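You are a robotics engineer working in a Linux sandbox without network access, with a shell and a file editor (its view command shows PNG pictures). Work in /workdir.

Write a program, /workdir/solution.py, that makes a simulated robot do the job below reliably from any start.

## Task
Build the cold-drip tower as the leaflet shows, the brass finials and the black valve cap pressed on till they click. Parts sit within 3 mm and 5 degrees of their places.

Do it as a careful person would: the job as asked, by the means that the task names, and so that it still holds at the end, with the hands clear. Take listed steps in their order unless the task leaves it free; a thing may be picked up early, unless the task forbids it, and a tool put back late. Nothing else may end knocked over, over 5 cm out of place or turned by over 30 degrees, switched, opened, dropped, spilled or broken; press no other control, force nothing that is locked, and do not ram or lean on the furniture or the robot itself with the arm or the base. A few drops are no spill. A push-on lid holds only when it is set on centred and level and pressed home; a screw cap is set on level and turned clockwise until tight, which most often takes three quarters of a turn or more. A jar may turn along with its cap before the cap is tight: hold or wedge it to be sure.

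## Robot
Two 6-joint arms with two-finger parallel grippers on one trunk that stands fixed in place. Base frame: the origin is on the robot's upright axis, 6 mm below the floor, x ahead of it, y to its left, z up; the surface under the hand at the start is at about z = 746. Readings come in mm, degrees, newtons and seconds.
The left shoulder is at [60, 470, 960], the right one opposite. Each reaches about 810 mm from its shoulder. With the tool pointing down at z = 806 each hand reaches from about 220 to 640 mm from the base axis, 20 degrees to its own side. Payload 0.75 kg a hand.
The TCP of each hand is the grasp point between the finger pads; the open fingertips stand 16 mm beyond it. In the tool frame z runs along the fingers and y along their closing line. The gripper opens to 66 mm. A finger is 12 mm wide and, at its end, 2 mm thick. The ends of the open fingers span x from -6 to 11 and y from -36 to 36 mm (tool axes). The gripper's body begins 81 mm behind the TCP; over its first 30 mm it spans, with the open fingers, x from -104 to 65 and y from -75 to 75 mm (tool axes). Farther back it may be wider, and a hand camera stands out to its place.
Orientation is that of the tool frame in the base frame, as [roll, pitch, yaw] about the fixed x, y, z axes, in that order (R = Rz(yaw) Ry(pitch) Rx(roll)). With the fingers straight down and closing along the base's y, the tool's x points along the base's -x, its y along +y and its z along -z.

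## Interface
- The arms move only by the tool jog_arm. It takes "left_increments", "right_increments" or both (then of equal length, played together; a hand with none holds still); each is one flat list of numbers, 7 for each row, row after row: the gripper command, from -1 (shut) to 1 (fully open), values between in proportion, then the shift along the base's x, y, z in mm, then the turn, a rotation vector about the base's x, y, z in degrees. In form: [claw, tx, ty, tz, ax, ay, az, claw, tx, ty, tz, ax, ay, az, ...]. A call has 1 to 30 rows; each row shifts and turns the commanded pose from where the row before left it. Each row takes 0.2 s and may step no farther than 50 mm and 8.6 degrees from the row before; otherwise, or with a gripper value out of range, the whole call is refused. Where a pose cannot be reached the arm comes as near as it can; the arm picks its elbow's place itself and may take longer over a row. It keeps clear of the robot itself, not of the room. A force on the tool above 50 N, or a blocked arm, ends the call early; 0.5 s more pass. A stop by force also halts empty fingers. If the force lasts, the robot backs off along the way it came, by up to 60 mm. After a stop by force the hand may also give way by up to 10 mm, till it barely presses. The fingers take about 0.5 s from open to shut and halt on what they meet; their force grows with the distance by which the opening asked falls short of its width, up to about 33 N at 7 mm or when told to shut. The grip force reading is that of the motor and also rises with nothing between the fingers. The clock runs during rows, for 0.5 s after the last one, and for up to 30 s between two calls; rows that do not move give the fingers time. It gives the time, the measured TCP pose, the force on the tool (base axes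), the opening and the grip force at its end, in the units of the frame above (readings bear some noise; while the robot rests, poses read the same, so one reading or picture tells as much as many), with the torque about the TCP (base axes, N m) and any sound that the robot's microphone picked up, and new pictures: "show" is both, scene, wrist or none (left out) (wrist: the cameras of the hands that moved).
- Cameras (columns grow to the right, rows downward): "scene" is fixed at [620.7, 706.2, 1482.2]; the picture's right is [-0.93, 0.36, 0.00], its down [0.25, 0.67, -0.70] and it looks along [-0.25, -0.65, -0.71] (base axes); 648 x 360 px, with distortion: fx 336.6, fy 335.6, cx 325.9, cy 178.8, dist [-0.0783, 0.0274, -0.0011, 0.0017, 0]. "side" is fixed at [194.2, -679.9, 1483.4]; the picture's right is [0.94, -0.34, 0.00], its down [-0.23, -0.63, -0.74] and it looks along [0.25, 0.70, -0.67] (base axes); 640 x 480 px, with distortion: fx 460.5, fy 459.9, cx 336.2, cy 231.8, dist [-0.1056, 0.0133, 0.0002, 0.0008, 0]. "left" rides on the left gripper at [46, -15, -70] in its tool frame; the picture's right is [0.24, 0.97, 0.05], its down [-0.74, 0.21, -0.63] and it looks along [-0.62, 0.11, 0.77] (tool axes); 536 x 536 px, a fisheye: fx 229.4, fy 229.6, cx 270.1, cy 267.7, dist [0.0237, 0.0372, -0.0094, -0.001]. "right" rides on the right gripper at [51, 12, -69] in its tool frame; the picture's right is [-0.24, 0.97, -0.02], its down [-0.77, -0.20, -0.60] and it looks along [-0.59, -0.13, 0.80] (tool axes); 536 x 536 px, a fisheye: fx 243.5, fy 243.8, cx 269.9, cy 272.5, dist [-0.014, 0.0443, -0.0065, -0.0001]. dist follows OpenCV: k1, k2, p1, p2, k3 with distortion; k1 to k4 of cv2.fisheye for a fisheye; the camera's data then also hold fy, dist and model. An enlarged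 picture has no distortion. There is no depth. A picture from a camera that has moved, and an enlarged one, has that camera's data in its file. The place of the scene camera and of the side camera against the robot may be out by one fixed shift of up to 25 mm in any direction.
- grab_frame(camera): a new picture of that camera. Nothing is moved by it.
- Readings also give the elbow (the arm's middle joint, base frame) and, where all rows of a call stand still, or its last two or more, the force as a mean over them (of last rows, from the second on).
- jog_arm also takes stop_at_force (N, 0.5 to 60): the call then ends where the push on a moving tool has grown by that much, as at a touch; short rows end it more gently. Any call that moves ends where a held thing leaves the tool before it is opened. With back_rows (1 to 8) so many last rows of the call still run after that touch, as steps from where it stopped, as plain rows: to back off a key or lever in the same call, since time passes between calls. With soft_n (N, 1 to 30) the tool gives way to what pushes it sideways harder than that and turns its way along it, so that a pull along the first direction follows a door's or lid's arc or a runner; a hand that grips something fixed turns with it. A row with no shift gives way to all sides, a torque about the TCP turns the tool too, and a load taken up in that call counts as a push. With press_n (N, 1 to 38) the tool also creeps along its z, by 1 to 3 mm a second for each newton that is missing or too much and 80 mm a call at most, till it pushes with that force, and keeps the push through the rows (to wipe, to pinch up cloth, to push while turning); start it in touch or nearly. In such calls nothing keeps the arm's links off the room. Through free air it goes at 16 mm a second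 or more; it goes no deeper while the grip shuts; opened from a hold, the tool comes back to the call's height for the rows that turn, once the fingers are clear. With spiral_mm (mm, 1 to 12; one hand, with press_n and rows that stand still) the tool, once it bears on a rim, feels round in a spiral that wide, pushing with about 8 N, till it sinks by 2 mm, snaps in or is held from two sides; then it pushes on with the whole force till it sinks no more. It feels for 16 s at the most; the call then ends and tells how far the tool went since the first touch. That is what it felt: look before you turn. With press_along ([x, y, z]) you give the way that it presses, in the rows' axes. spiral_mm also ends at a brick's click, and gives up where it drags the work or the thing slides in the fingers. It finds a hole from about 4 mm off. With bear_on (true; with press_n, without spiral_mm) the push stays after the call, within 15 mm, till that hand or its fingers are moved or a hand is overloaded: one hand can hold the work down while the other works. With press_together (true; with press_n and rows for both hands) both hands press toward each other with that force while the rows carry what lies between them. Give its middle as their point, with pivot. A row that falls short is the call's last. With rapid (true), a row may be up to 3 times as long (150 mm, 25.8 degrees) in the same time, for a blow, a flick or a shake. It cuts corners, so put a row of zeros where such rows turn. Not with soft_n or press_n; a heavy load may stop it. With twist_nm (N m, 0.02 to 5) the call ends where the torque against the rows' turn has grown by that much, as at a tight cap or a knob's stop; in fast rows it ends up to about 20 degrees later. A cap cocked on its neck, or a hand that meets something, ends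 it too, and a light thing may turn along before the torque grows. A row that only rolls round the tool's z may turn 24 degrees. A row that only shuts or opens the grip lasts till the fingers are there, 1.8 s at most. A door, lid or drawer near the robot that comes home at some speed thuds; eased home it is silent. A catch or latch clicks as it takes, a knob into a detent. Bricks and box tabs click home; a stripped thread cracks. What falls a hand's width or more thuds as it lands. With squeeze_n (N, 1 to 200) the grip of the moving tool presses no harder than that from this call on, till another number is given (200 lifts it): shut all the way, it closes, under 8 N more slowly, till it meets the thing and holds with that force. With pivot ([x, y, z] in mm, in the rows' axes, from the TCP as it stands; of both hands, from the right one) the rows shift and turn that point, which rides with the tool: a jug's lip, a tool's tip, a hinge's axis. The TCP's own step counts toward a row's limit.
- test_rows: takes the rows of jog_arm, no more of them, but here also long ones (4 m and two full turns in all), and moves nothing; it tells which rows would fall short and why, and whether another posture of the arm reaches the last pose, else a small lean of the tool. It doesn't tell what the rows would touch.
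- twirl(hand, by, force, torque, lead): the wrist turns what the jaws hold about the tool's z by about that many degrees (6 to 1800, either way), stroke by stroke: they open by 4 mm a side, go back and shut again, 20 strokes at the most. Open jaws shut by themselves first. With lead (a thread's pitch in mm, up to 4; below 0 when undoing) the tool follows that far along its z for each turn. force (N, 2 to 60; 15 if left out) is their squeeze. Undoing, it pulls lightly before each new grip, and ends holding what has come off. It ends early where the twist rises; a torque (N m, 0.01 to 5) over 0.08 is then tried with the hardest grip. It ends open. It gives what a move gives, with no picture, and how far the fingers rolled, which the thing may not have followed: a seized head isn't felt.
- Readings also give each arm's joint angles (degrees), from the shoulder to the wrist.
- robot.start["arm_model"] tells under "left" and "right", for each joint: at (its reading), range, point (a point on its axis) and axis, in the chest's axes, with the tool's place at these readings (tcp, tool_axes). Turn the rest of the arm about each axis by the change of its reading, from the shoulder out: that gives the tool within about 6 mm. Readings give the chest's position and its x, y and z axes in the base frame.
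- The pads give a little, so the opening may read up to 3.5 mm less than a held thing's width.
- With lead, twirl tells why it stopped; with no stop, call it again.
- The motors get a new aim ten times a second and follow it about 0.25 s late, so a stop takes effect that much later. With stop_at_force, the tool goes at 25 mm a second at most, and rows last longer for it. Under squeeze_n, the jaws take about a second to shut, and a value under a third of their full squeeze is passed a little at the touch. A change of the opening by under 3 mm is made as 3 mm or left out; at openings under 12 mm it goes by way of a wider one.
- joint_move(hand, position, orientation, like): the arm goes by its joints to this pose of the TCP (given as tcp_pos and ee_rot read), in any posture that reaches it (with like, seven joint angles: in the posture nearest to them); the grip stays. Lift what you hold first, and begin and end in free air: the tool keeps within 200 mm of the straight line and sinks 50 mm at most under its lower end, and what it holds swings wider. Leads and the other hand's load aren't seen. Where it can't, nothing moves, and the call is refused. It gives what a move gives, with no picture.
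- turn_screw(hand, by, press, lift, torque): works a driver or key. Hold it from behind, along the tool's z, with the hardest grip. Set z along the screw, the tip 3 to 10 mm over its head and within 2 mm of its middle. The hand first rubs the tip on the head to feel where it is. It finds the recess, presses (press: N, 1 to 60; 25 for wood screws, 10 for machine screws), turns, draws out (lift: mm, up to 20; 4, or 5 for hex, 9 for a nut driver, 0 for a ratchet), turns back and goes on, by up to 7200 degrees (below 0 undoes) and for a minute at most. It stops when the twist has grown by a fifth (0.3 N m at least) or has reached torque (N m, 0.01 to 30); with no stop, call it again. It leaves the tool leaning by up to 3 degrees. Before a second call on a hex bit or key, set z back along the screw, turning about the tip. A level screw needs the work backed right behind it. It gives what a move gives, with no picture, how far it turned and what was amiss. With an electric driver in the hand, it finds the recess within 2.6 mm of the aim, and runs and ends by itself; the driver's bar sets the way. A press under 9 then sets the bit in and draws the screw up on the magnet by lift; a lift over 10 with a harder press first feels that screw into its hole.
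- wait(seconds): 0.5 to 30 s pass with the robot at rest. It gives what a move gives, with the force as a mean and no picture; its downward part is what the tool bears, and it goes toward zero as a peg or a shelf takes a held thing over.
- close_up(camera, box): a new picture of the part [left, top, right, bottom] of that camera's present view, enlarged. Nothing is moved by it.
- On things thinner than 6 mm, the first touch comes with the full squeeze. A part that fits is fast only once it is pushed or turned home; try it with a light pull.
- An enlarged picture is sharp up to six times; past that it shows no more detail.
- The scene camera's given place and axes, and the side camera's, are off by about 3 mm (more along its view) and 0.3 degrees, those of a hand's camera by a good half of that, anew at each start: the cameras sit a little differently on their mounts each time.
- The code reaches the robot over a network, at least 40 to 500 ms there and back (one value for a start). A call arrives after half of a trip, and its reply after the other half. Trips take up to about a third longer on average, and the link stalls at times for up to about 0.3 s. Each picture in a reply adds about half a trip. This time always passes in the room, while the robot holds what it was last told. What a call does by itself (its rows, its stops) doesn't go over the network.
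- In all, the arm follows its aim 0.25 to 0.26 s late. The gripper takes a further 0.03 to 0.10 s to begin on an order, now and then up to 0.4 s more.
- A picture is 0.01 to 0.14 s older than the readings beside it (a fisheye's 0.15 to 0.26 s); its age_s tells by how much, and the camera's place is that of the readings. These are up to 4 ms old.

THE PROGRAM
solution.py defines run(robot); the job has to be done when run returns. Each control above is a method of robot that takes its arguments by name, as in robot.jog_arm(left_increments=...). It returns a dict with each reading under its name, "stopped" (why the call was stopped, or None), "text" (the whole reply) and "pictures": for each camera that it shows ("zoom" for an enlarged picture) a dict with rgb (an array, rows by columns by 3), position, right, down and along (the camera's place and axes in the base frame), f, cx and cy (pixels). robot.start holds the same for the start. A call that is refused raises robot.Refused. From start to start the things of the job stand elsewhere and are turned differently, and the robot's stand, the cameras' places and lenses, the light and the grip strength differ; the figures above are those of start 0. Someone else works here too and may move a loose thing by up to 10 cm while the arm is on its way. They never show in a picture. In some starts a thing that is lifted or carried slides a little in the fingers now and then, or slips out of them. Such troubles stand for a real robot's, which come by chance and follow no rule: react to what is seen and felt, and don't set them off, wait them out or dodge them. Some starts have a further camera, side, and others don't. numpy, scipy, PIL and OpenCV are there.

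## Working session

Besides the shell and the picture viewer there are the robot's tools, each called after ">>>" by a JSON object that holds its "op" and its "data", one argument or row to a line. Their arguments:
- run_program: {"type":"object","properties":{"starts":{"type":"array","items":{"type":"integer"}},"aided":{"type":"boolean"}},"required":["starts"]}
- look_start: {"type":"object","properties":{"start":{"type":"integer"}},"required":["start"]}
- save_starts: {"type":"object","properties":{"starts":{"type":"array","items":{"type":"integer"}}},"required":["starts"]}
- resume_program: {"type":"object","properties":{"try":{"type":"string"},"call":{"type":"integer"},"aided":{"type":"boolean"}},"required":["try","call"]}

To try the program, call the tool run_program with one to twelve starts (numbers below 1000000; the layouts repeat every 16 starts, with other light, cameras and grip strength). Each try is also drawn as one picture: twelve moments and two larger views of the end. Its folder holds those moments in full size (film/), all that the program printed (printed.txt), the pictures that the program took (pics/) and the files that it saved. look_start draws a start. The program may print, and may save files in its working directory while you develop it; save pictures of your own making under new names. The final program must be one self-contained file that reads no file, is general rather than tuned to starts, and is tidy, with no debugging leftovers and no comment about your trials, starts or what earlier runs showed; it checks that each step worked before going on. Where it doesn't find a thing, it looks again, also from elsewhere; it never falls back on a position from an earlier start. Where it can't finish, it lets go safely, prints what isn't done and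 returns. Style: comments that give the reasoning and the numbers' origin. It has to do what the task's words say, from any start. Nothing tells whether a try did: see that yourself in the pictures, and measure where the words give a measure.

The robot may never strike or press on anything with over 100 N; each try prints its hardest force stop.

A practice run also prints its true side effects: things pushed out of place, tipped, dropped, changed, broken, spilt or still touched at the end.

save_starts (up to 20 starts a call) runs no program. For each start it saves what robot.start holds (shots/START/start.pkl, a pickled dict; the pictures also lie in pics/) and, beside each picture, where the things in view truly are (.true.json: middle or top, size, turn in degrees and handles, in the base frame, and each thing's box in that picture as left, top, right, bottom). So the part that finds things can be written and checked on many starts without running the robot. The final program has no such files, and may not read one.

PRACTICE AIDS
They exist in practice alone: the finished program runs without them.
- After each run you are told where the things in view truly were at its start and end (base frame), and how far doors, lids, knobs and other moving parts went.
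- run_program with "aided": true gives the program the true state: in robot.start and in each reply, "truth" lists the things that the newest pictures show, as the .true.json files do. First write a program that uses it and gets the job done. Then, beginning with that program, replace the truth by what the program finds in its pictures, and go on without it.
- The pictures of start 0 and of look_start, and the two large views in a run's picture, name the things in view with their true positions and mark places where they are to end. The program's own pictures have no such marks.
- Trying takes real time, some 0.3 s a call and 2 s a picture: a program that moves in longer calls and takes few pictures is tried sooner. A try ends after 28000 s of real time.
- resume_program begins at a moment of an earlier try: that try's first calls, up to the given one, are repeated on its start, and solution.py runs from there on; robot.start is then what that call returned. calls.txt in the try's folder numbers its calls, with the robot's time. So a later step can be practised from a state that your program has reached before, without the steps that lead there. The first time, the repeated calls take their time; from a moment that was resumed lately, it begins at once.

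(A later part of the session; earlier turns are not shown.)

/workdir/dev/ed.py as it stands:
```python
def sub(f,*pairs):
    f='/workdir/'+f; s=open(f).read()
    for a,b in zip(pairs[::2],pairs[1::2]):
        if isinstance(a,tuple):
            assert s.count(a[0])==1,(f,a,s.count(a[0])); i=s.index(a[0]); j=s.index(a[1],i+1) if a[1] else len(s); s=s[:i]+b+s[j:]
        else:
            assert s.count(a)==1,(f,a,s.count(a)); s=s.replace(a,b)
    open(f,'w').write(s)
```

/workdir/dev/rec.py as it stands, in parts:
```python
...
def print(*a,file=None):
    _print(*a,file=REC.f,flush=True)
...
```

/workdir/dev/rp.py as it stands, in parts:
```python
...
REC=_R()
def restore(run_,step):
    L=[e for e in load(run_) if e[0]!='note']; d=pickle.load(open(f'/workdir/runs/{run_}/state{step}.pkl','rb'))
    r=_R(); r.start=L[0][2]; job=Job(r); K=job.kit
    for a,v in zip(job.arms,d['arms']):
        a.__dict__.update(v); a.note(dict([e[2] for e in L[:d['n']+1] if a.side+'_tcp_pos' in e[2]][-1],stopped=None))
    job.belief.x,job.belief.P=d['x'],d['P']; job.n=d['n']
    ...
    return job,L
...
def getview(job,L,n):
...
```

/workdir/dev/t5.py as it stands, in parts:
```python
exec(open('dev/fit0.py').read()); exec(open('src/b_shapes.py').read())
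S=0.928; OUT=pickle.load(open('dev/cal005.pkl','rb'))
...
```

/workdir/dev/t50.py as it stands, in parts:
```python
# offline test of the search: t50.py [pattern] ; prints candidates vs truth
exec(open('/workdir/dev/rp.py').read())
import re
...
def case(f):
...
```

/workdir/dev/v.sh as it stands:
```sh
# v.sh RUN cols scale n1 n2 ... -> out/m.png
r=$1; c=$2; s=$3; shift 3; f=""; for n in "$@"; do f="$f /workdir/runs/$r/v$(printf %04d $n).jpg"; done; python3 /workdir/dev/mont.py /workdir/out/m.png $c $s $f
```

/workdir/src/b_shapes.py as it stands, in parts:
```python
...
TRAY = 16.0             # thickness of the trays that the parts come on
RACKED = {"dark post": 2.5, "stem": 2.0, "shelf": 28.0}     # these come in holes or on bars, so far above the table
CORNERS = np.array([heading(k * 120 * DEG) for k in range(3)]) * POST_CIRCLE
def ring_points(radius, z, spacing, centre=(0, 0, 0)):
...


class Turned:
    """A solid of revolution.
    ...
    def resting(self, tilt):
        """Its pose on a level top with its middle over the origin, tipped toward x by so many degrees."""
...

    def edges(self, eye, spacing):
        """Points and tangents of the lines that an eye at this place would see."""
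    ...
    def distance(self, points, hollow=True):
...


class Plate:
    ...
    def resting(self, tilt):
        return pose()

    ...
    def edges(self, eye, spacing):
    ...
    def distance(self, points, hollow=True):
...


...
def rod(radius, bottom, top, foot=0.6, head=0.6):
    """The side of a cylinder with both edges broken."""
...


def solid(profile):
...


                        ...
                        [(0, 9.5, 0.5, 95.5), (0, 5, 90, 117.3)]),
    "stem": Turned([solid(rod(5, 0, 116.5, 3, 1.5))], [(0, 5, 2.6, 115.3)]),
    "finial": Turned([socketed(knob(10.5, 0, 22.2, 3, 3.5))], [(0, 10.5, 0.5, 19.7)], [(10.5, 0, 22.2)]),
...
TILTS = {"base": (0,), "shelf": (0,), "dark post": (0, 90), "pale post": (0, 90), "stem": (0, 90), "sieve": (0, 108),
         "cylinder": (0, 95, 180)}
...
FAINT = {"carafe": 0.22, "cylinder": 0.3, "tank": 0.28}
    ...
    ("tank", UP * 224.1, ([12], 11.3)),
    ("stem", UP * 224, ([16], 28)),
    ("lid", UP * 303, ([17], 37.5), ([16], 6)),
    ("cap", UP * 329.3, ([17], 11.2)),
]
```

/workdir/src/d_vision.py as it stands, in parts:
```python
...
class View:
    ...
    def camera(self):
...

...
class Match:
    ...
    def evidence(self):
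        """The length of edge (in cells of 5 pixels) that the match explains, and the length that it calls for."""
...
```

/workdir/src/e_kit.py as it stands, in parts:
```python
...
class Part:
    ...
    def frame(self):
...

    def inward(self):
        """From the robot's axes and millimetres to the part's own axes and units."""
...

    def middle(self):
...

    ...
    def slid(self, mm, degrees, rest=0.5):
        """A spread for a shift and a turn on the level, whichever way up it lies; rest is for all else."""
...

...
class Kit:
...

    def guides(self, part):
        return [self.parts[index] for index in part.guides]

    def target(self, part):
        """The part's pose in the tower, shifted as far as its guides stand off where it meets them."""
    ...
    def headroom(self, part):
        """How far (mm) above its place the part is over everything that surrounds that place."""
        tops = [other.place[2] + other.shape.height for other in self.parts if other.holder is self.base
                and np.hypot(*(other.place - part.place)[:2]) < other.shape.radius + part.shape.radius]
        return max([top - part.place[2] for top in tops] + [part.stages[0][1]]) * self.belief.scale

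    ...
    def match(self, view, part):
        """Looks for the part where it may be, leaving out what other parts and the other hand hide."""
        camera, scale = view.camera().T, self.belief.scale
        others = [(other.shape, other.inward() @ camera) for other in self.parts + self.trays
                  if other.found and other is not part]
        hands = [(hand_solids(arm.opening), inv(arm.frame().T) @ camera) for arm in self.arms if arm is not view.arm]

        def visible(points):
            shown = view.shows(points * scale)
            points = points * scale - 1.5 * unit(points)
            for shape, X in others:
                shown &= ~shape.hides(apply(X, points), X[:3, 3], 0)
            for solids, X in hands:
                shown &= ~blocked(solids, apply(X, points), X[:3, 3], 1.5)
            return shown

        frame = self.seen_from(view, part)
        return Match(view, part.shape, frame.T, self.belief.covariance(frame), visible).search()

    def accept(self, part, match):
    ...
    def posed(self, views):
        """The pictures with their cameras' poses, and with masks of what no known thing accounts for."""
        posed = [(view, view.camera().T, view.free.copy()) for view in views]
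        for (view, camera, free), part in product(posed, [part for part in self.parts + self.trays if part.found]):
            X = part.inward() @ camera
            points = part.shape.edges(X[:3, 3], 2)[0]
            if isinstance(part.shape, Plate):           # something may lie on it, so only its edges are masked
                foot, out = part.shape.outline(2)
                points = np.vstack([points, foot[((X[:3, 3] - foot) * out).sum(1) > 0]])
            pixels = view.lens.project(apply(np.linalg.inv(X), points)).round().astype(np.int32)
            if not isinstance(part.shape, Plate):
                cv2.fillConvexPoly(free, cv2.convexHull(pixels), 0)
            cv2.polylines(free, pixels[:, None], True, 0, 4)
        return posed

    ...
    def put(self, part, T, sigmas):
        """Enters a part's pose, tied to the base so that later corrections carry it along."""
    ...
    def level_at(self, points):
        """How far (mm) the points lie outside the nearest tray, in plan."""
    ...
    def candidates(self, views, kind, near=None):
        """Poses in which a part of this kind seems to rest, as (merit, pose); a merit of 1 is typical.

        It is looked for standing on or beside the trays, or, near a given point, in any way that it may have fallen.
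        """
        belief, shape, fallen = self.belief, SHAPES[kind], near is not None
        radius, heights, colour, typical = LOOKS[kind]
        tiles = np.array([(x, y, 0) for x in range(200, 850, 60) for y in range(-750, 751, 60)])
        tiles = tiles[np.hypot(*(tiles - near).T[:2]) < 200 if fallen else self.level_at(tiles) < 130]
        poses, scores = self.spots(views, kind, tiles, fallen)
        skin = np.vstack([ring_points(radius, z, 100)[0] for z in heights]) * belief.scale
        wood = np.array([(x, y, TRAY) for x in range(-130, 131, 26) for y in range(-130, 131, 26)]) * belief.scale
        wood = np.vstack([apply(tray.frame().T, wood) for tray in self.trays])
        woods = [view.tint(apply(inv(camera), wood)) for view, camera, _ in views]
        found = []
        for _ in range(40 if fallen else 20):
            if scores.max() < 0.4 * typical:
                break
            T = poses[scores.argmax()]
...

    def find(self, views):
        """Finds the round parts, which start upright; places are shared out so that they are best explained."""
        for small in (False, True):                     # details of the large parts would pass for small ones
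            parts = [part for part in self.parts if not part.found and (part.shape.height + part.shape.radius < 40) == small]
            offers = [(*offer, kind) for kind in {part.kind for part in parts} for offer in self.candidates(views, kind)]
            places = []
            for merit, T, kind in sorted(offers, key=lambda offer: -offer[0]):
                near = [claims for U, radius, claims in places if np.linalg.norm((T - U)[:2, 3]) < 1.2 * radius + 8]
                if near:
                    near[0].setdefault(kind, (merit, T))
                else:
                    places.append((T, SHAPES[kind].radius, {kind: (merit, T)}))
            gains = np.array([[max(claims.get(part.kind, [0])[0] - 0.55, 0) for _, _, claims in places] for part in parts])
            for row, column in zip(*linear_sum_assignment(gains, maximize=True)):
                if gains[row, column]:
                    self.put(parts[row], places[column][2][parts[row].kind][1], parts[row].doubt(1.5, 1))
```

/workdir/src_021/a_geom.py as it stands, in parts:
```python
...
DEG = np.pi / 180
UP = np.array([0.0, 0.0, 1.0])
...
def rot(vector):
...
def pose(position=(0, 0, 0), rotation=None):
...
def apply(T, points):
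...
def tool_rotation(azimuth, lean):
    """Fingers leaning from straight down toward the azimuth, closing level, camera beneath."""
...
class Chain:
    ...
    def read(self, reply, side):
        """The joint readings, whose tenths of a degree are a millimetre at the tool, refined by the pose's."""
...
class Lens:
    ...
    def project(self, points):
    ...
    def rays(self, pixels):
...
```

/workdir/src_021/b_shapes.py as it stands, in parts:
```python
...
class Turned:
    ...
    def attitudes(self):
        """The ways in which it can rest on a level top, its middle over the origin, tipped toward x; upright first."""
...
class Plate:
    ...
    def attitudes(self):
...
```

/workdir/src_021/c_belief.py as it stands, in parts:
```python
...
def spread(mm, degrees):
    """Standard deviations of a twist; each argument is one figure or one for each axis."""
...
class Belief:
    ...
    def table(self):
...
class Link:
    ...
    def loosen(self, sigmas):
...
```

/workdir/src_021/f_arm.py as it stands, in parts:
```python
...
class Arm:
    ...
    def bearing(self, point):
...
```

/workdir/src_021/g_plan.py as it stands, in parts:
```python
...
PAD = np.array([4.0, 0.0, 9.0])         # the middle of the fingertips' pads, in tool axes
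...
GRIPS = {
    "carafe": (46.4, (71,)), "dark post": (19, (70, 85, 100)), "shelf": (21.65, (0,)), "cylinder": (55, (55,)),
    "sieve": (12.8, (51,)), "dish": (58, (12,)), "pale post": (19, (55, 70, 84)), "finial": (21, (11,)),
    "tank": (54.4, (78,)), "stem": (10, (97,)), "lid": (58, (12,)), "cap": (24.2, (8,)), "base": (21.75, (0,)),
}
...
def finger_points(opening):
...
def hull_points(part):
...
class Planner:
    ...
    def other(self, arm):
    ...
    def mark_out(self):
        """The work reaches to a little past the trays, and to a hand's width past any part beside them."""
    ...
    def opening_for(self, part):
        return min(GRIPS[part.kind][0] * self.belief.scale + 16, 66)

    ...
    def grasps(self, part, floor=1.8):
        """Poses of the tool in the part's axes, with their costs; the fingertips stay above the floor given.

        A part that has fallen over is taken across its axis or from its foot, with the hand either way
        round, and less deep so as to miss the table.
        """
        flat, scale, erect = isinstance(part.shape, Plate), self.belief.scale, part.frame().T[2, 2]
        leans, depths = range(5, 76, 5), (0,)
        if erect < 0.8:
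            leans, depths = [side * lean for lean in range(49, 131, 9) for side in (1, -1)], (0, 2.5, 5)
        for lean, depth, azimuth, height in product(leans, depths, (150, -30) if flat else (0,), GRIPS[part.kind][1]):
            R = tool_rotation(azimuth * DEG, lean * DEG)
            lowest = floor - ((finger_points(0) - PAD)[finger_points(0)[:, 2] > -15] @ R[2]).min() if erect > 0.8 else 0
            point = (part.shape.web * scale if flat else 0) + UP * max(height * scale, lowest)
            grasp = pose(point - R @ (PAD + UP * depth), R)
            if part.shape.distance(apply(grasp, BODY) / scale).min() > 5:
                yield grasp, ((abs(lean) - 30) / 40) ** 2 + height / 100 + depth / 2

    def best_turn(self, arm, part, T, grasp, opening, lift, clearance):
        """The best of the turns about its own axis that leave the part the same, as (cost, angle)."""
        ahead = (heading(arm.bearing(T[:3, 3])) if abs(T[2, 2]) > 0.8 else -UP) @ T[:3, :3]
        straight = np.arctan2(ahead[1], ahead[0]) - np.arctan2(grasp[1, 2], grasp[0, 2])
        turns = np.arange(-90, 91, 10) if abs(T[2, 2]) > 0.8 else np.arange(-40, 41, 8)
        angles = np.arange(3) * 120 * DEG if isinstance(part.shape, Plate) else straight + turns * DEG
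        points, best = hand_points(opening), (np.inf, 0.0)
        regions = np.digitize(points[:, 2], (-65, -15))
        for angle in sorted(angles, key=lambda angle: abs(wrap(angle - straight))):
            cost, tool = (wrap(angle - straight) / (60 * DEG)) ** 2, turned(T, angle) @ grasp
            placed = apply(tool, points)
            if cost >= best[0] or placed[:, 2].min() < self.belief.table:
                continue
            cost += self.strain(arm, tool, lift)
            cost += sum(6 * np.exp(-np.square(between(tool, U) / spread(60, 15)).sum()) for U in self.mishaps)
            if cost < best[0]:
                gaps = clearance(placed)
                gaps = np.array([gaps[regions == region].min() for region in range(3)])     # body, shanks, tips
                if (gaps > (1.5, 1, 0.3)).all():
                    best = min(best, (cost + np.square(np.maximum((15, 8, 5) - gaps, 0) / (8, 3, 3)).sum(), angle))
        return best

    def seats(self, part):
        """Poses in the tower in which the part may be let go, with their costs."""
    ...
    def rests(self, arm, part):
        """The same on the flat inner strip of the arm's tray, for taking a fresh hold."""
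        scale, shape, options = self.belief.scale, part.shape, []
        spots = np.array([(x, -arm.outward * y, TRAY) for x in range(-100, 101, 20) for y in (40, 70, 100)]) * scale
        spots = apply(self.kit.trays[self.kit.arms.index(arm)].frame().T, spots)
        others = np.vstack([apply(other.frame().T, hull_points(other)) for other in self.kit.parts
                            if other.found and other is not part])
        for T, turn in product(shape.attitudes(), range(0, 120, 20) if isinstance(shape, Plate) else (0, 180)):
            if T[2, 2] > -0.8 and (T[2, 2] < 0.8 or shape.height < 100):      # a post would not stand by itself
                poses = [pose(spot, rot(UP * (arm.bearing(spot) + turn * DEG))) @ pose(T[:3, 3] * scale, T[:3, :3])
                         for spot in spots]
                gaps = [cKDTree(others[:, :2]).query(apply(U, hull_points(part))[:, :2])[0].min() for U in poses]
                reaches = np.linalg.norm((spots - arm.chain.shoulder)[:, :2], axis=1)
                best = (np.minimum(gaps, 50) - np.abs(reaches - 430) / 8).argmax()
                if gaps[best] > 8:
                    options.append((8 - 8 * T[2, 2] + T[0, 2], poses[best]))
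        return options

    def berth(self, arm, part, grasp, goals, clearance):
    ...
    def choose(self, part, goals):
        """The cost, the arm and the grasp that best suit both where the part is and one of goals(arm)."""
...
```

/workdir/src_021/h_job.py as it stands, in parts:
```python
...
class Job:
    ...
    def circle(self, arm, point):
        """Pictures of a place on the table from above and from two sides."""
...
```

```bash
cd /workdir && python3 - <<'E'
import sys; sys.path.insert(0,'dev')
from ed import sub
sub('src/e_kit.py',
"        skin = np.vstack([ring_points(radius, z","        radius = radius or 0.7 * shape.radius * fallen   # a lying rod mirrors the lamp along its middle\n        skin = np.vstack([ring_points(radius, z",
'''    def guides(self, part):''','''    def known(self):
        return [part for part in self.parts + self.trays if part.found and (part.holder is not self.base or self.base.found)]

    def guides(self, part):''',
"product(posed, [part for part in self.parts + self.trays if part.found])","product(posed, self.known())",
'''for other in self.parts + self.trays
                  if other.found and other is not part]''','''for other in self.known() if other is not part]''',
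'''for other in self.parts
                    if other.found and other is not deck and kind != "base"]''','''for other in self.known()
                    if other is not deck and other not in self.trays]''',
'''    def find(self, views):''','''    def identify(self, part, views, rivals):
        """Gives the part whichever of these poses, or the first turned end for end, best explains the pictures."""
        belief, outcomes = self.belief, []
        x, P = belief.x, belief.P
        if isinstance(part.shape, Turned):
            rivals = rivals + [rivals[0] @ pose(UP * part.shape.height * belief.scale, rot([0, np.pi, 0]))]
        for T, propped in product(rivals, (False, True)):
            belief.x, belief.P, lengths = x.copy(), P.copy(), []
            self.put(part, T, spread(0, 0))
            part.link.loosen(part.slid(4, 3, 5 if propped else 0.8))
            for view in views:
                match = self.match(view, part)
                if match.share > 0.3 and match.quality:
                    self.accept(part, match)
                    lengths.append(match.evidence())
                    REC.offer(T, propped, match, lengths[-1]) #DEV
            if lengths and all(found > FAINT.get(part.kind, 0.4) * called for found, called in lengths):
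                outcomes.append((np.sum(lengths, 0) @ [1, -0.3] * (1 - 0.1 * propped), part.link.anchor, belief.x, belief.P))
        part.found = bool(outcomes)
        _, part.link.anchor, belief.x, belief.P = max(outcomes or [(0, rivals[0], x, P)], key=lambda outcome: outcome[0])

    def find(self, views):''')
E
cat > dev/t51.py <<'E'
# identify on recorded confirm zooms
exec(open('/workdir/dev/t50.py').read().split("if __name__")[0])
def one(run_,st,ns,T0=None):
    job,L,d,part,old,views,tr=case(f'/workdir/runs/{run_}/state{st}.pkl'); K=job.kit; s=job.belief.scale
    O=K.candidates(K.posed(views),part.kind,d['place']); mid=lambda T:apply(T,UP*part.shape.height*s/2)
    for n in ns:
        v=getview(job,L,n); c=v.camera().T; ray=c[:3,:3]@v.lens.rays(v.lens.size/2)[0]
        R=[T for m,T in O if np.linalg.norm(np.cross(mid(T)-c[:3,3],ray))<25][:3]; out=[]
        REC.offer=lambda T,p,m,l: out.append('%s%s %.0f(%.2f)'%('' if p else '| %d,%d'%(np.arccos(T[2,2]*.9999)/DEG,np.arctan2(T[1,2],T[0,2])/DEG),'',l@[1,-.3],l[0]/l[1]))
        if R: K.identify(part,[v],R); print(run_[9:],n,part.kind,*out); part.found=False
for a in sys.argv[1:]:
    r,st,*ns=a.split(','); one('021_start'+r,'S'+st,[int(n) for n in ns])
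E
grep -A1 "^   #" runs/021_start14/trace.txt | grep -B1 offer | grep -v "^--" | paste - - | head -14 | sed 's/  */ /g'; (python3 dev/t51.py 4,770,772,774 10,832,834,836,840,842,844 6,395,397,398 4,382,384 > out/a.txt 2>&1 & python3 dev/t51.py 14,125,127,129 14,197,199,201 10,676,678 7,596,598 5,865,867 7,714,716 5,85,87,89 > out/b.txt 2>&1; wait); cat out/a.txt out/b.txt
```

```text
 #127 l dark q83 s100 u0 d2.7	 offer 0.62 [605.6 310.8 762.5] [-1. 0.3 0. ]
 #129 l dark q0 s11 u0 d0.0	 offer 0.56 [466. 353.7 748.8] [ 1. -0.2 0. ]
 #131 l dark q74 s100 u0 d3.0	 offer 0.55 [482.3 351. 762.5] [ 1. -0.3 0. ]
 #133 l dark q42 s97 u1 d4.1	 offer 0.54 [538.5 389.5 739.1] [0. 0. 1.]
 #135 l dark q35 s100 u3 d6.0	 offer 0.53 [629.4 114.9 746.2] [0. 1. 0.]
 #137 l dark q16 s13 u2 d3.9	 offer 0.52 [636.6 318.8 748.8] [-1. 0.1 0. ]
 #199 l dark q0 s8 u0 d0.0	 offer 0.80 [509. 175.2 748.7] [-0.6 0.8 0. ]
 #200 l dark q0 s6 u0 d0.0	 offer 0.79 [419.8 284.7 748.7] [ 0.6 -0.8 0. ]
 #202 l dark q0 s8 u0 d0.0	 offer 0.68 [407.8 298.7 748.7] [ 0.6 -0.8 0. ]
 #203 l dark q0 s8 u0 d0.0	 offer 0.65 [497.4 194.1 748.7] [-0.7 0.7 0. ]
 #205 l dark q29 s70 u4 d2.7	 offer 0.63 [489.7 -0.9 746.2] [-0.5 0.9 0. ]
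 #207 l dark q71 s87 u7 d8.5	 offer 0.62 [591.5 391.5 752.8] [0. 0. 1.]
 #240 l dark q26 s100 u15 d3.2	 offer 1.00 [600. 399.7 739.1] [ 0. -0. 1.]
 #251 l dark q0 s0 u0 d0.0	 offer 0.57 [360.2 448.3 748.8] [ 0.8 -0.6 0. ]
4 772 stem | 90,-85 93(0.76)  98(0.80) | 90,91 94(0.77)  92(0.75) | 90,-99 27(0.44)  87(0.72) | 90,94 94(0.77)  48(0.79)
4 774 stem | 90,-85 100(0.76)  35(0.46) | 90,91 102(0.77)  96(0.73) | 90,-99 79(0.70)  98(0.73) | 90,94 101(0.77)  95(0.75)
10 834 stem | 90,27 134(0.81)  60(0.80) | 90,-154 138(0.83)  131(0.80) | 90,-154 102(0.68)  131(0.78) | 90,-152 136(0.84)  129(0.77)
10 836 stem | 90,27 137(0.83)  144(0.86) | 90,-154 126(0.71)  112(0.69) | 90,22 133(0.78)  143(0.86) | 90,-152 146(0.88)  139(0.86)
10 840 stem | 90,27 132(0.81)  67(0.81) | 90,-154 134(0.83)  137(0.81) | 90,-154 95(0.66)  124(0.76) | 90,-152 142(0.83)  107(0.86)
10 842 stem | 90,-94 38(0.51)  42(0.53) | 90,86 38(0.51)  37(0.51) | 90,-90 37(0.50)  26(0.45) | 90,85 39(0.52)  38(0.52)
10 844 stem | 90,86 23(0.41)  40(0.50) | 90,-94 22(0.41)  7(0.34) | 90,-90 29(0.47)  35(0.50) | 90,-93 24(0.42)  6(0.33)
6 397 dish | 0,0 20(0.33)  131(0.52) | 179,0 229(0.83)  206(0.78) | 90,45 14(0.35)  29(0.40) | 179,0 224(0.83)  202(0.78)
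6 398 dish | 0,0 18(0.33)  186(0.60) | 179,0 220(0.83)  205(0.80) | 90,45 13(0.35)  46(0.46) | 179,0 223(0.83)  213(0.82)
4 384 dish | 0,0 312(0.82)  376(0.92) | 179,0 62(0.46)  134(0.63) | 90,60 28(0.39)  62(0.53) | 179,0 83(0.51)  130(0.63)
14 127 dark post | 90,161 102(0.79)  90(0.72) | 90,-25 75(0.65)  71(0.65) | 90,-18 77(0.66)  77(0.73)
14 199 dark post | 90,125 131(0.82)  130(0.82) | 90,-51 101(0.73)  100(0.73) | 90,132 62(0.53)  132(0.82) | 90,-54 101(0.73)  100(0.72)
Traceback (most recent call last):
  File "/workdir/dev/t51.py", line 12, in <module>
    r,st,*ns=a.split(','); one('021_start'+r,'S'+st,[int(n) for n in ns])
                           ~~~^^^^^^^^^^^^^^^^^^^^^^^^^^^^^^^^^^^^^^^^^^^
  File "/workdir/dev/t51.py", line 7, in one
    v=getview(job,L,n); c=v.camera().T; ray=c[:3,:3]@v.lens.rays(v.lens.size/2)[0]
  File "<string>", line 22, in getview
KeyError: 'camera'
```

```bash
cd /workdir && cat > dev/t52.py <<'E'
exec(open('/workdir/dev/t50.py').read().split("if __name__")[0])
ims=[]
def one(run_,st,ns):
    job,L,d,part,old,views,tr=case(f'/workdir/runs/{run_}/state{st}.pkl'); K=job.kit; s=job.belief.scale
    O=K.candidates(K.posed(views),part.kind,d['place']); REC.offer=lambda *a:0
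    for n in ns:
        v=getview(job,L,n); K.identify(part,[v],[O[0][1]]); m=K.match(v,part); T=m.T; F=pose(UP*116.5,rot([0,np.pi,0])); row=[]
        for U in (T,T@F):
            e=[]
            for dz in np.arange(-2,2.1,.5): m.T=U@pose(UP*dz); e.append(m.evidence()@[1,-.3])
            print(n,np.array(e)); m.T=U@pose(UP*np.arange(-2,2.1,.5)[np.argmax(e)])
            im=cv2.resize(np.clip(v.colour[:,:,::-1],0,255).astype(np.uint8),None,fx=4,fy=4,interpolation=cv2.INTER_CUBIC)
            for p in (v.lens.project(apply(m.T,m.edges(m.T,100)[0]))+.5)*4-.5: cv2.circle(im,tuple(p.astype(int).tolist()),1,(255,0,0),-1)
            for z in (0,116.5):
                c=(v.lens.project(apply(T,UP*z))*4); row.append(cv2.getRectSubPix(im,(260,260),tuple(c.tolist())))
        ims.append(np.hstack(row)); part.found=False
one('021_start4','S770',[772]); one('021_start10','S832',[834]); cv2.imwrite('/workdir/out/m.png',np.vstack(ims))
E
python3 dev/t52.py
```

```text
772 [87.9 90.  89.8 92.6 93.9 94.4 91.7 88.6 84.3]
772 [92.8 92.5 94.1 92.7 90.2 88.8 87.5 89.  89. ]
834 [125.6 128.7 128.6 133.8 138.9 132.2 131.3 126.5 125.9]
834 [133.5 136.1 134.4 130.8 128.5 125.3 130.3 131.5 135.1]
```

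View /workdir/out/m.png

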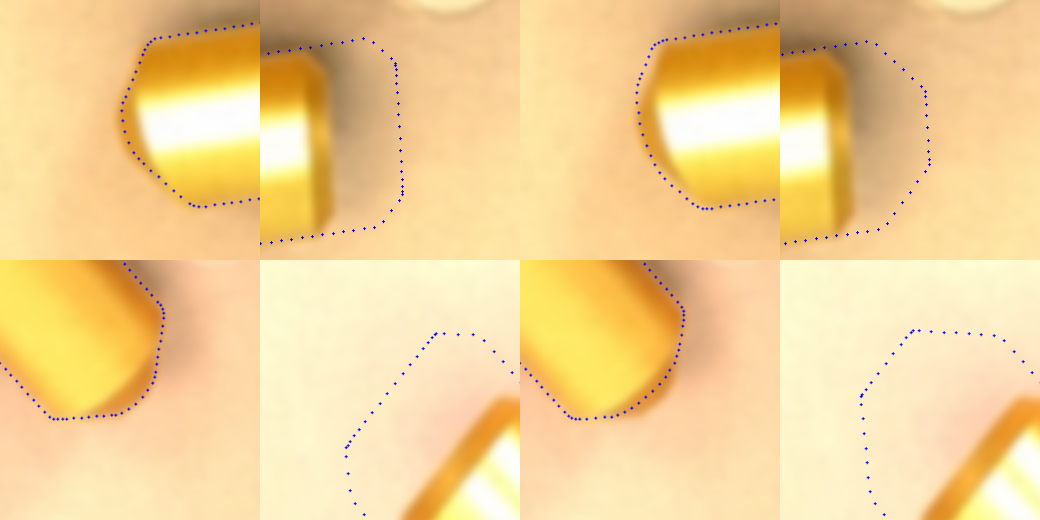

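```bash
cd /workdir && cat > dev/t53.py <<'E'
exec(open('/workdir/dev/t50.py').read().split("if __name__")[0])
for r,st,n in (('4','S770',772),('10','S832',834)):
    job,L,d,part,old,views,tr=case(f'/workdir/runs/021_start{r}/state{st}.pkl'); K=job.kit; s=job.belief.scale
    print(tr, 's',round(s,3),SC[int(r)],'table',job.belief.table)
    print([t for e in L[:40] for t in e[2].get('truth',[]) if t['name']=='valve stem'][0])
    O=K.candidates(K.posed(views),part.kind,d['place']); REC.offer=lambda T,p,m,l: print('  ',p,part.middle(),part.frame().T[:3,2].round(2),m.flaws,l)
    v=getview(job,L,n); K.identify(part,[v],[O[0][1]]); print(v.camera().T[:3,3],v.lens.f)
E
python3 dev/t53.py | cut -c1-260; grep -A22 "^stem" runs/021_start7/trace.txt | cut -c1-110
```

```text
[{'name': 'valve stem', 'centre': [633.0, 234.0, 764.0], 'size': [10.0, 10.0, 116.0], 'yaw': -177.0, 'tilt': 90, 'foot_top_z': [758.0, 770.0]}] s 1.031 1.035 table 740.8570771850251
{'name': 'valve stem', 'centre': [600.0, 197.0, 805.0], 'size': [10.0, 10.0, 116.0], 'yaw': -133.0, 'tilt': 0, 'foot_top_z': [747.0, 863.0]}
   False [632.8 240.5 762.3] [ 0.1 -1.  -0. ] [-0.1 -0.1] [154.6 204. ]
   True [634.5 240.3 759.3] [ 0.1 -1.  -0. ] [-0.  -0.5] [157.2 197. ]
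   False [632.8 238.8 762.6] [-0.1  1.   0. ] [ 0.1 -0.1] [154.1 201. ]
   True [636.4 234.9 756.5] [-0.1  1.   0. ] [ 0.  -0.2] [77.6 98. ]
[500.6 294.3 995.1] [908.9 908.9]
[{'name': 'valve stem', 'centre': [551.0, 186.0, 758.0], 'size': [11.0, 11.0, 120.0], 'yaw': -64.0, 'tilt': 90, 'foot_top_z': [750.0, 765.0]}] s 1.07 1.072 table 733.9541834424389
{'name': 'valve stem', 'centre': [594.0, 221.0, 801.0], 'size': [11.0, 11.0, 120.0], 'yaw': -130.0, 'tilt': 0, 'foot_top_z': [741.0, 861.0]}
   False [551.3 195.2 756.5] [ 0.9  0.4 -0. ] [0.  0.1] [211.9 261. ]
   True [552.4 193.2 749.6] [ 0.9  0.4 -0.1] [ 0. -0.] [ 94.9 118. ]
   False [549.  194.3 757.1] [-0.9 -0.5  0. ] [-0.   0.1] [212.1 254. ]
   True [547.  194.9 761.6] [-0.9 -0.4  0. ] [ 0.1 -0.1] [211. 273.]
[ 460.4  241.3 1007.4] [976.1 976.1]
stem left lean 35 cost 2.2 inf
   #748 l stem q90 s86 u0 d1.7
   #751 l stem q88 s86 u11 d2.5
  at grasp [ 0.3 -0.2  0.4]
  opening 8.3 of 9.6
   #757 l stem q89 s69 u1 d2.1
   #761 l shel q61 s34 u0 d0.6, tank q43 s88 u1 d0.2, stem q75 s68 u1 d1.1
   #762 r shel q70 s36 u1 d1.1, tank q43 s90 u0 d0.1, stem q79 s80 u8 d3.7
  miss [-1.4  2.9 84.2] tilt [-0.4 -0.1]
   #764 l shel q68 s32 u0 d0.6, tank q45 s86 u1 d0.3, stem q69 s68 u1 d0.4
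   #765 r shel q69 s34 u0 d0.3, tank q44 s86 u1 d0.1, stem q75 s80 u2 d0.5
  near [ 0.3 -0.6 -0. ]
  down 21 [-0.  -0.3  0.4] [ 3.6 -4.9  0.9]
  down 14 [-0.1  0.5 -0.2] [-0.1 -0.8  2.1]
  down 7 [ 0.4  0.2 -0.2] [ 0.5 -0.5  1.9]
  down 0 [ 2.3 -2.3  3.2] [ 0.7 -2.3  9. ]
  in [0.8 1.1 3.4] [ 3.5 -5.6  3.7]
   #776 l shel q68 s27 u0 d0.4, tank q48 s86 u3 d0.2, stem q72 s76 u1 d2.5
   #777 r shel q70 s29 u1 d0.4, tank q38 s84 u1 d0.2, stem q75 s72 u4 d2.5
  left at [-0.7  1.3 -0.2  0.1 -0.1  0. ]
== step 18 call 777
lid right lean 25 cost 1.2 inf
   #779 r lid q77 s100 u1 d3.0
```

```bash
cd /workdir && cat > dev/t53.py <<'E'
exec(open('/workdir/dev/t50.py').read().split("if __name__")[0])
for r,st,ns in (('4','S770',(772,774)),('10','S832',(834,836,840))):
    job,L,d,part,old,views,tr=case(f'/workdir/runs/021_start{r}/state{st}.pkl'); K=job.kit; s=job.belief.scale
    O=K.candidates(K.posed(views),part.kind,d['place'])
    for n in ns:
        v=getview(job,L,n); out=[]
        for H in (109,110,111,112,113,114):
            part.shape=Turned([solid(rod(5, 0, H, 3, 1.5))], [(0, 5, 2.6, H-1.2)]); out.append('| %d:'%H)
            REC.offer=lambda T,p,m,l: p or out.append('%.0f'%(l@[1,-.3]))
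            x,P=job.belief.x.copy(),job.belief.P.copy(); K.identify(part,[v],[O[0][1]@pose(UP*2)]); job.belief.x,job.belief.P=x,P
        print(n,*out)
E
python3 dev/t53.py | cut -c1-260; grep -h -A25 "^stem [lr]" runs/02*/trace.txt | grep -E "^  (in|left at)" | cut -c1-60 | paste - -
```

```text
772 | 109: 91 87 | 110: 92 90 | 111: 93 96 | 112: 92 99 | 113: 96 102 | 114: 95 102
774 | 109: 97 88 | 110: 98 91 | 111: 99 102 | 112: 100 104 | 113: 102 105 | 114: 99 108
834 | 109: 136 133 | 110: 136 138 | 111: 138 144 | 112: 142 145 | 113: 146 145 | 114: 146 148
836 | 109: 144 139 | 110: 146 141 | 111: 142 147 | 112: 139 151 | 113: 135 149 | 114: 146 147
840 | 109: 137 137 | 110: 136 140 | 111: 143 140 | 112: 139 147 | 113: 143 150 | 114: 144 148
  in [ 0.8 -1.4  2.8] [-1.3  0.9  3.3]	  left at [ 1.3 -0.1 -1.2  0.1 -0.   0. ]
  in [ 1.1 -1.2  3.2] [ 2.1 -4.8  2.5]	  left at [ 0.6  0.1 -1.2 -1.9 -1.1  0. ]
  in [ 1.  -1.2  1.9] [-0.8  1.1  8.2]	  left at [ 0.7 -0.1 -1.7  0.  -0.1  0. ]
  in [0.8 1.1 3.4] [ 3.5 -5.6  3.7]	  left at [-0.7  1.3 -0.2  0.1 -0.1  0. ]
```

```bash
cd /workdir && python3 - <<'E'
import sys; sys.path.insert(0,'dev')
from ed import sub
sub('src/b_shapes.py','rod(5, 0, 116.5, 3, 1.5))], [(0, 5, 2.6, 115.3)]','rod(5, 0, 113.5, 3, 1.5))], [(0, 5, 2.6, 112.3)]','"stem": 2.0,','"stem": 4.2,',
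'("stem", UP * 224, ([16], 28))','("stem", UP * 226.2, ([16], 26.4))','([17], 37.5)','([17], 36.7)','UP * 329.3','UP * 328.5')
sub('src/g_plan.py','"stem": (10, (97,))','"stem": (10, (94,))')
E
sed -i 's/116.5/113.5/g' dev/t52.py; sed -i "s/\[772\]/[772,774]/; s/\[834\]/[834,836]/" dev/t52.py; python3 dev/t52.py; grep -h -A25 "^cap [lr]" runs/02*/trace.txt | grep -E "^  (in|left at)" | cut -c1-60 | paste - -
```

```text
772 [ 86.7  94.2  91.9  96.1 101.2 100.7  95.4  93.7  89.5]
772 [99.7 94.3 95.4 92.1 91.8 86.9 88.5 88.6 84.4]
774 [ 88.8  93.4  96.7  98.1 106.1 102.4  97.3  94.1  92.9]
774 [102.3  98.6  97.3  94.6  92.5  90.2  91.2  87.5  85.6]
834 [129.  126.4 135.9 137.8 146.8 135.5 137.9 129.6 126.7]
834 [136.9 137.8 137.6 132.5 129.7 130.8 131.4 127.4 123.2]
836 [134.5 138.5 140.9 137.6 148.8 138.6 137.2 136.2 133.2]
836 [138.3 140.3 136.1 136.8 137.5 135.8 139.2 138.1 130. ]
  in [ 0.1 -0.3 -0.2] [-1.8 -2.6  2.4]	  left at [ 0.5  0.2 -0.2 -0.4 -0.5  0. ]
  in [-0.5 -1.2 -1. ] [-2.2 -3.2 -0.9]	  in [ 0.6 -0.6  1.1] [ 1.6  2.2 10.2]
  left at [-0.6  0.8  1.2  1.1 -0.6  0. ]	
```

View /workdir/out/m.png

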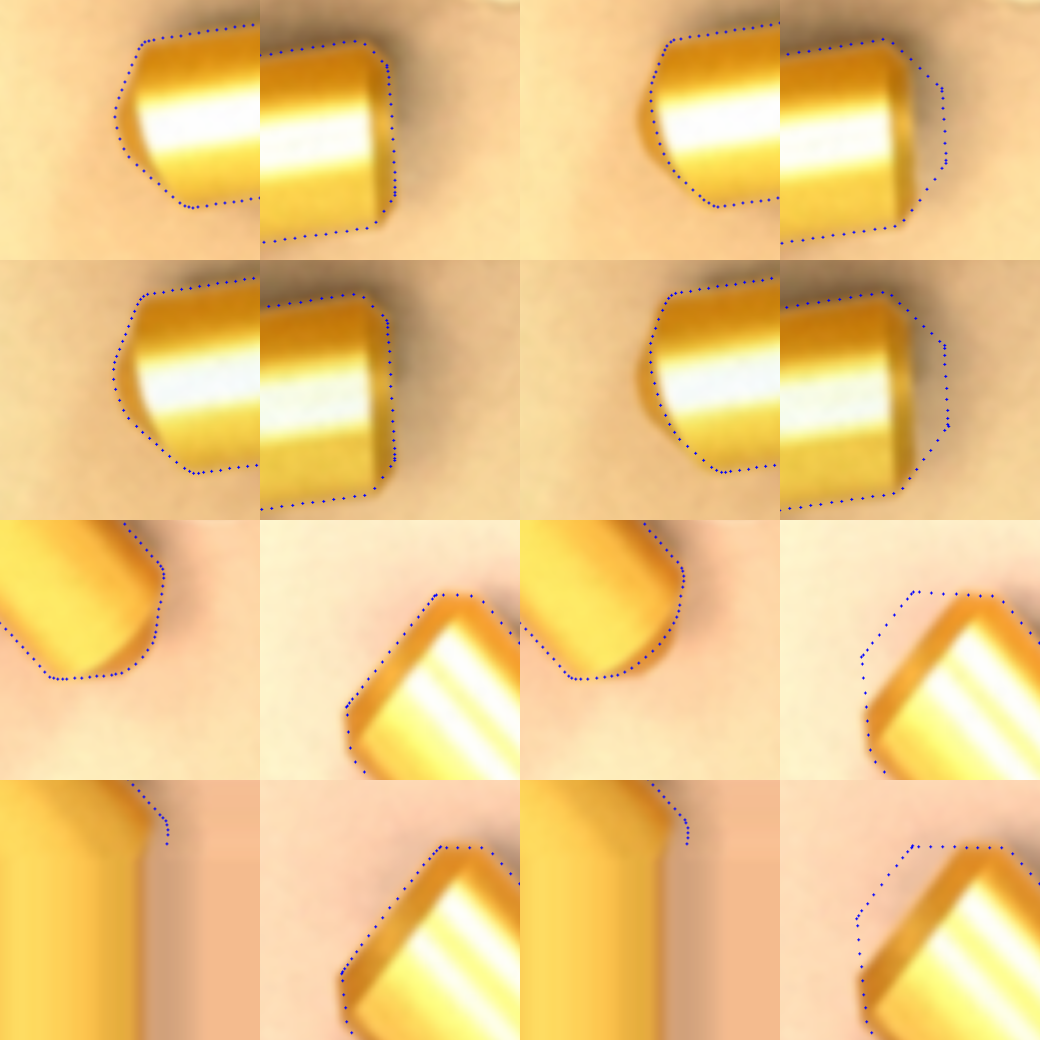

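```bash
cd /workdir && python3 - <<'E'
import sys; sys.path.insert(0,'dev')
from ed import sub
sub('src/g_plan.py',
('        A part that has fallen over is taken','            grasp = pose(point - R'),
'''        A part that has fallen over is taken across its axis or from its foot, with the hand either way
        round, and less deep so as to miss the table.
        """
        flat, scale, erect = isinstance(part.shape, Plate), self.belief.scale, part.frame().T[2, 2]
        leans = np.arange(5, 76, 5) if erect > 0.8 else np.arange(49, 131, 9) if erect > -0.8 else np.arange(120, 156, 5)
        depths = (0,) if abs(erect) > 0.8 else (0, 2.5, 4.5)
        tips = finger_points(0)[finger_points(0)[:, 2] > -15] - PAD
        for lean, depth, azimuth, height in product(leans if erect > 0.8 else np.r_[leans, -leans], depths,
                                                    (150, -30) if flat else (0,), GRIPS[part.kind][1]):
            R = tool_rotation(azimuth * DEG, lean * DEG)
            lowest = floor - (tips @ R[2]).min() if erect > 0.8 else 0
            highest = part.shape.height * scale - floor - (tips @ R[2]).max() if erect < -0.8 else np.inf
            point = (part.shape.web * scale if flat else 0) + UP * np.clip(height * scale, lowest, highest)
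''',
('        for T, turn in product(shape.attitudes()','                poses = [pose(spot'),
'''        # A tenon is too narrow to stand on; a disc set down just short of on its rim tips over the right way up.
        tilts = (0,) if flat else (90,) if part.kind in RACKED else (0, 80 if shape.height < shape.radius else
                                                                     TILTS.get(part.kind, (0, 90))[1])
        for T, turn in product(map(shape.resting, tilts), range(0, 120, 20) if flat else (0, 180)):
            if True:
''',
"scale, shape, options = self.belief.scale, part.shape, []","scale, shape, flat, options = self.belief.scale, part.shape, isinstance(part.shape, Plate), []",
('            if True:','        return options\n'),
'''            poses = [pose(spot, rot(UP * (arm.bearing(spot) + turn * DEG))) @ pose(T[:3, 3] * scale, T[:3, :3])
                     for spot in spots]
            gaps = [cKDTree(others[:, :2]).query(apply(U, hull_points(part))[:, :2])[0].min() for U in poses]
            reaches = np.linalg.norm((spots - arm.chain.shoulder)[:, :2], axis=1)
            best = (np.minimum(gaps, 50) - np.abs(reaches - 430) / 8).argmax()
            if gaps[best] > 8:
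                options.append((8 - 8 * T[2, 2] + (turn == 0) * T[0, 2], poses[best]))     # its head best toward the arm
''')
sub('src/e_kit.py',"FAINT.get(part.kind, 0.4) * called","1.6 * FAINT.get(part.kind, 0.35) * called")
E
cat > dev/t54.py <<'E'
# feasibility of picking fallen parts: t54.py run step tilt n
exec(open('/workdir/dev/rp.py').read())
for a in sys.argv[1:]:
    r,st,tilt,n=a.split(','); job,L=restore('021_start'+r,st); K=job.kit; P=job.planner; part=K.parts[int(st)]; s=job.belief.scale; rng=np.random.default_rng(1); home=part.middle(); goal=K.target(part)[:3,3]; k=0; out=[]; t=time.time()
    while k<int(n):
        p=home+(goal-home)*rng.random()+rng.normal(0,50,3); T=part.shape.resting(int(tilt)); T[:3,3]*=s; yaw=rng.uniform(0,360)
        on=K.level_at(p[None])[0]<0; p[2]=job.belief.table+on*TRAY*s; T=pose(p,rot(UP*yaw*DEG))@T; H=apply(T,hull_points(part))
        if min(o.shape.distance(apply(o.inward(),H)).min() for o in K.known() if o is not part)<-.5: continue
        k+=1; K.put(part,T,spread(1,1)); P.mark_out(); c=P.choose(part,lambda a:P.seats(part)); r2=P.choose(part,lambda a:P.rests(a,part))[0] if c[0]>25 else 0
        out.append('(%d,%d y%d %.0f%s)'%(p[0],p[1],yaw,c[0],'/%.0f'%r2 if r2 else ''))
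    print(part.kind,tilt,*out,'%.0fs'%(time.time()-t),flush=True)
E
(timeout 570 python3 dev/t54.py 4,17,90,14 6,8,180,5 7,13,180,4 7,18,180,4 7,7,108,6 > out/a.txt 2>&1 & timeout 570 python3 dev/t54.py 7,3,90,12 7,10,90,8 7,1,90,6 7,6,95,6 7,13,90,6 7,18,90,4 > out/b.txt 2>&1; wait); cat out/a.txt out/b.txt
```

```text
stem 90 (558,111 y112 7) (504,142 y9 12) (465,111 y346 inf/inf) (622,38 y220 inf/inf) (532,227 y169 7) (558,156 y300 inf/18) (530,153 y346 16) (636,153 y212 inf/inf) (639,176 y318 inf/inf) (623,154 y114 7) (462,109 y291 inf/18) (523,153 y251 11) (579,136 y164 7) (581,3 y161 inf/inf) 14s
dish 180 (388,-99 y94 inf/inf) (496,-130 y220 inf/inf) (309,-97 y169 inf/18) (352,-100 y346 inf/inf) (404,-169 y318 inf/22) 6s
finial 180 (450,87 y112 inf/inf) (376,113 y9 inf/inf) (407,65 y94 inf/inf) (411,100 y346 inf/inf) 5s
lid 180 (508,-231 y112 inf/17) (456,-263 y9 inf/17) (450,-162 y109 inf/22) (479,-291 y94 inf/17) 4s
sieve 108 (483,100 y112 inf/inf) (427,128 y9 16) (452,79 y94 16) (548,27 y220 inf/inf) (447,86 y295 inf/22) (477,139 y300 inf/16) 15s
dark post 90 (447,160 y94 7) (377,173 y346 8) (440,164 y295 5) (461,305 y169 10) (481,229 y300 5) (454,225 y346 8) (563,228 y212 5) (446,138 y299 4) (552,231 y114 10) (445,134 y94 5) (485,156 y87 inf/23) (497,69 y161 6) 29s
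pale post 90 (448,181 y112 6) (391,214 y9 5) (416,163 y94 5) (363,173 y346 5) (408,309 y169 4) (440,233 y300 8) (514,233 y212 6) (514,260 y318 5) 17s
carafe 90 (511,-85 y112 2) (460,-91 y9 5) (452,-89 y109 2) (483,-128 y94 3) (475,-100 y295 2) (454,-108 y68 3) 1s
cylinder 95 (469,-112 y112 7) (410,-123 y9 3) (430,-103 y109 8) (436,-159 y94 4) (534,-183 y220 3) (353,-129 y302 3) 4s
finial 90 (450,87 y112 3) (407,65 y94 5) (411,100 y346 inf/inf) (515,14 y220 inf/inf) (413,73 y295 inf/20) (326,180 y169 inf/inf) 6s
lid 90 (508,-231 y112 1) (456,-263 y9 1) (450,-162 y109 2) (479,-291 y94 1) 1s
```

```bash
cd /workdir && python3 - <<'E'
import sys; sys.path.insert(0,'dev')
from ed import sub
sub('src/g_plan.py',
"np.arange(49, 131, 9) if erect > -0.8 else np.arange(120, 156, 5)","np.arange(36, 145, 9) if erect > -0.8 else np.arange(122, 178, 6)",
"            grasp = pose(point - R @ (PAD + UP * depth), R)","            grasp = pose(point - R @ PAD - [np.sign(lean) * depth, 0, 0], R)",
"        return min(GRIPS[part.kind][0] * self.belief.scale + 16, 66)","        return min(GRIPS[part.kind][0] * self.belief.scale + (16 if part.frame().T[2, 2] > 0.8 else 10), 66)",
"        turns = np.arange(-90, 91, 10) if abs(T[2, 2]) > 0.8 else np.arange(-40, 41, 8)","        turns = np.arange(-130, 131, 10) if abs(T[2, 2]) > 0.8 else np.arange(-42, 43, 7)",
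"placed[:, 2].min() < self.belief.table:","placed[:, 2].min() < self.belief.table - 2:",
"                if (gaps > (1.5, 1, 0.3)).all():","                if (gaps > (1.5, 1, 0.3 if T[2, 2] > 0.8 else -1.5)).all():     # beside a fallen part a tip may touch down",
"        tilts = (0,) if flat else (90,) if part.kind in RACKED else (0, 80 if shape.height < shape.radius else\n                                                                     TILTS.get(part.kind, (0, 90))[1])\n",
"        tilts = TILTS.get(part.kind, (0, 80 if shape.height < shape.radius else 90, 180))[part.kind in (\"dark post\", \"stem\"):]\n",
"for T, turn in product(map(shape.resting, tilts), range(0, 120, 20) if flat else (0, 180)):",
"for T, turn in [(shape.resting(tilt), turn) for tilt in tilts\n                        for turn in (range(0, 120, 20) if flat else range(0, 360, 45) if tilt % 180 else (0,))]:",
"(turn == 0) * T[0, 2]","2 * np.cos(turn * DEG) * T[0, 2]")
E
(timeout 570 python3 dev/t54.py 4,17,90,14 6,8,180,5 7,13,180,4 7,7,108,6 > out/a.txt 2>&1 & timeout 570 python3 dev/t54.py 7,3,90,6 7,13,90,6 7,19,90,6 7,19,180,6 > out/b.txt 2>&1; wait); cat out/a.txt out/b.txt
```

```text
stem 90 (558,111 y112 6) (504,142 y9 10) (465,111 y346 12) (622,38 y220 inf/inf) (532,227 y169 7) (558,156 y300 inf/16) (530,153 y346 14) (636,153 y212 8) (639,176 y318 inf/19) (623,154 y114 6) (462,109 y291 inf/15) (523,153 y251 inf/13) (579,136 y164 7) (581,3 y161 inf/inf) 31s
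dish 180 (388,-99 y94 inf/20) (496,-130 y220 inf/19) (309,-97 y169 inf/15) (352,-100 y346 inf/19) (404,-169 y318 inf/15) 16s
finial 180 (450,87 y112 inf/28) (376,113 y9 inf/inf) (407,65 y94 inf/29) (411,100 y346 inf/29) 10s
sieve 108 (483,100 y112 inf/inf) (427,128 y9 11) (452,79 y94 10) (548,27 y220 inf/inf) (447,86 y295 inf/20) (477,139 y300 25) 21s
dark post 90 (447,160 y94 6) (377,173 y346 8) (440,164 y295 5) (461,305 y169 8) (481,229 y300 5) (454,225 y346 9) 20s
finial 90 (450,87 y112 4) (407,65 y94 5) (411,100 y346 inf/inf) (515,14 y220 inf/16) (413,73 y295 15) (326,180 y169 11) 9s
cap 90 (496,-170 y112 2) (444,-132 y109 3) (466,-223 y94 1) (413,-127 y349 2) (560,-240 y220 2) (424,-59 y22 inf/inf) 4s
cap 180 (496,-170 y112 inf/23) (442,-191 y9 inf/inf) (444,-132 y109 inf/17) (466,-223 y94 inf/16) (413,-127 y349 inf/17) (560,-240 y220 inf/16) 15s
```

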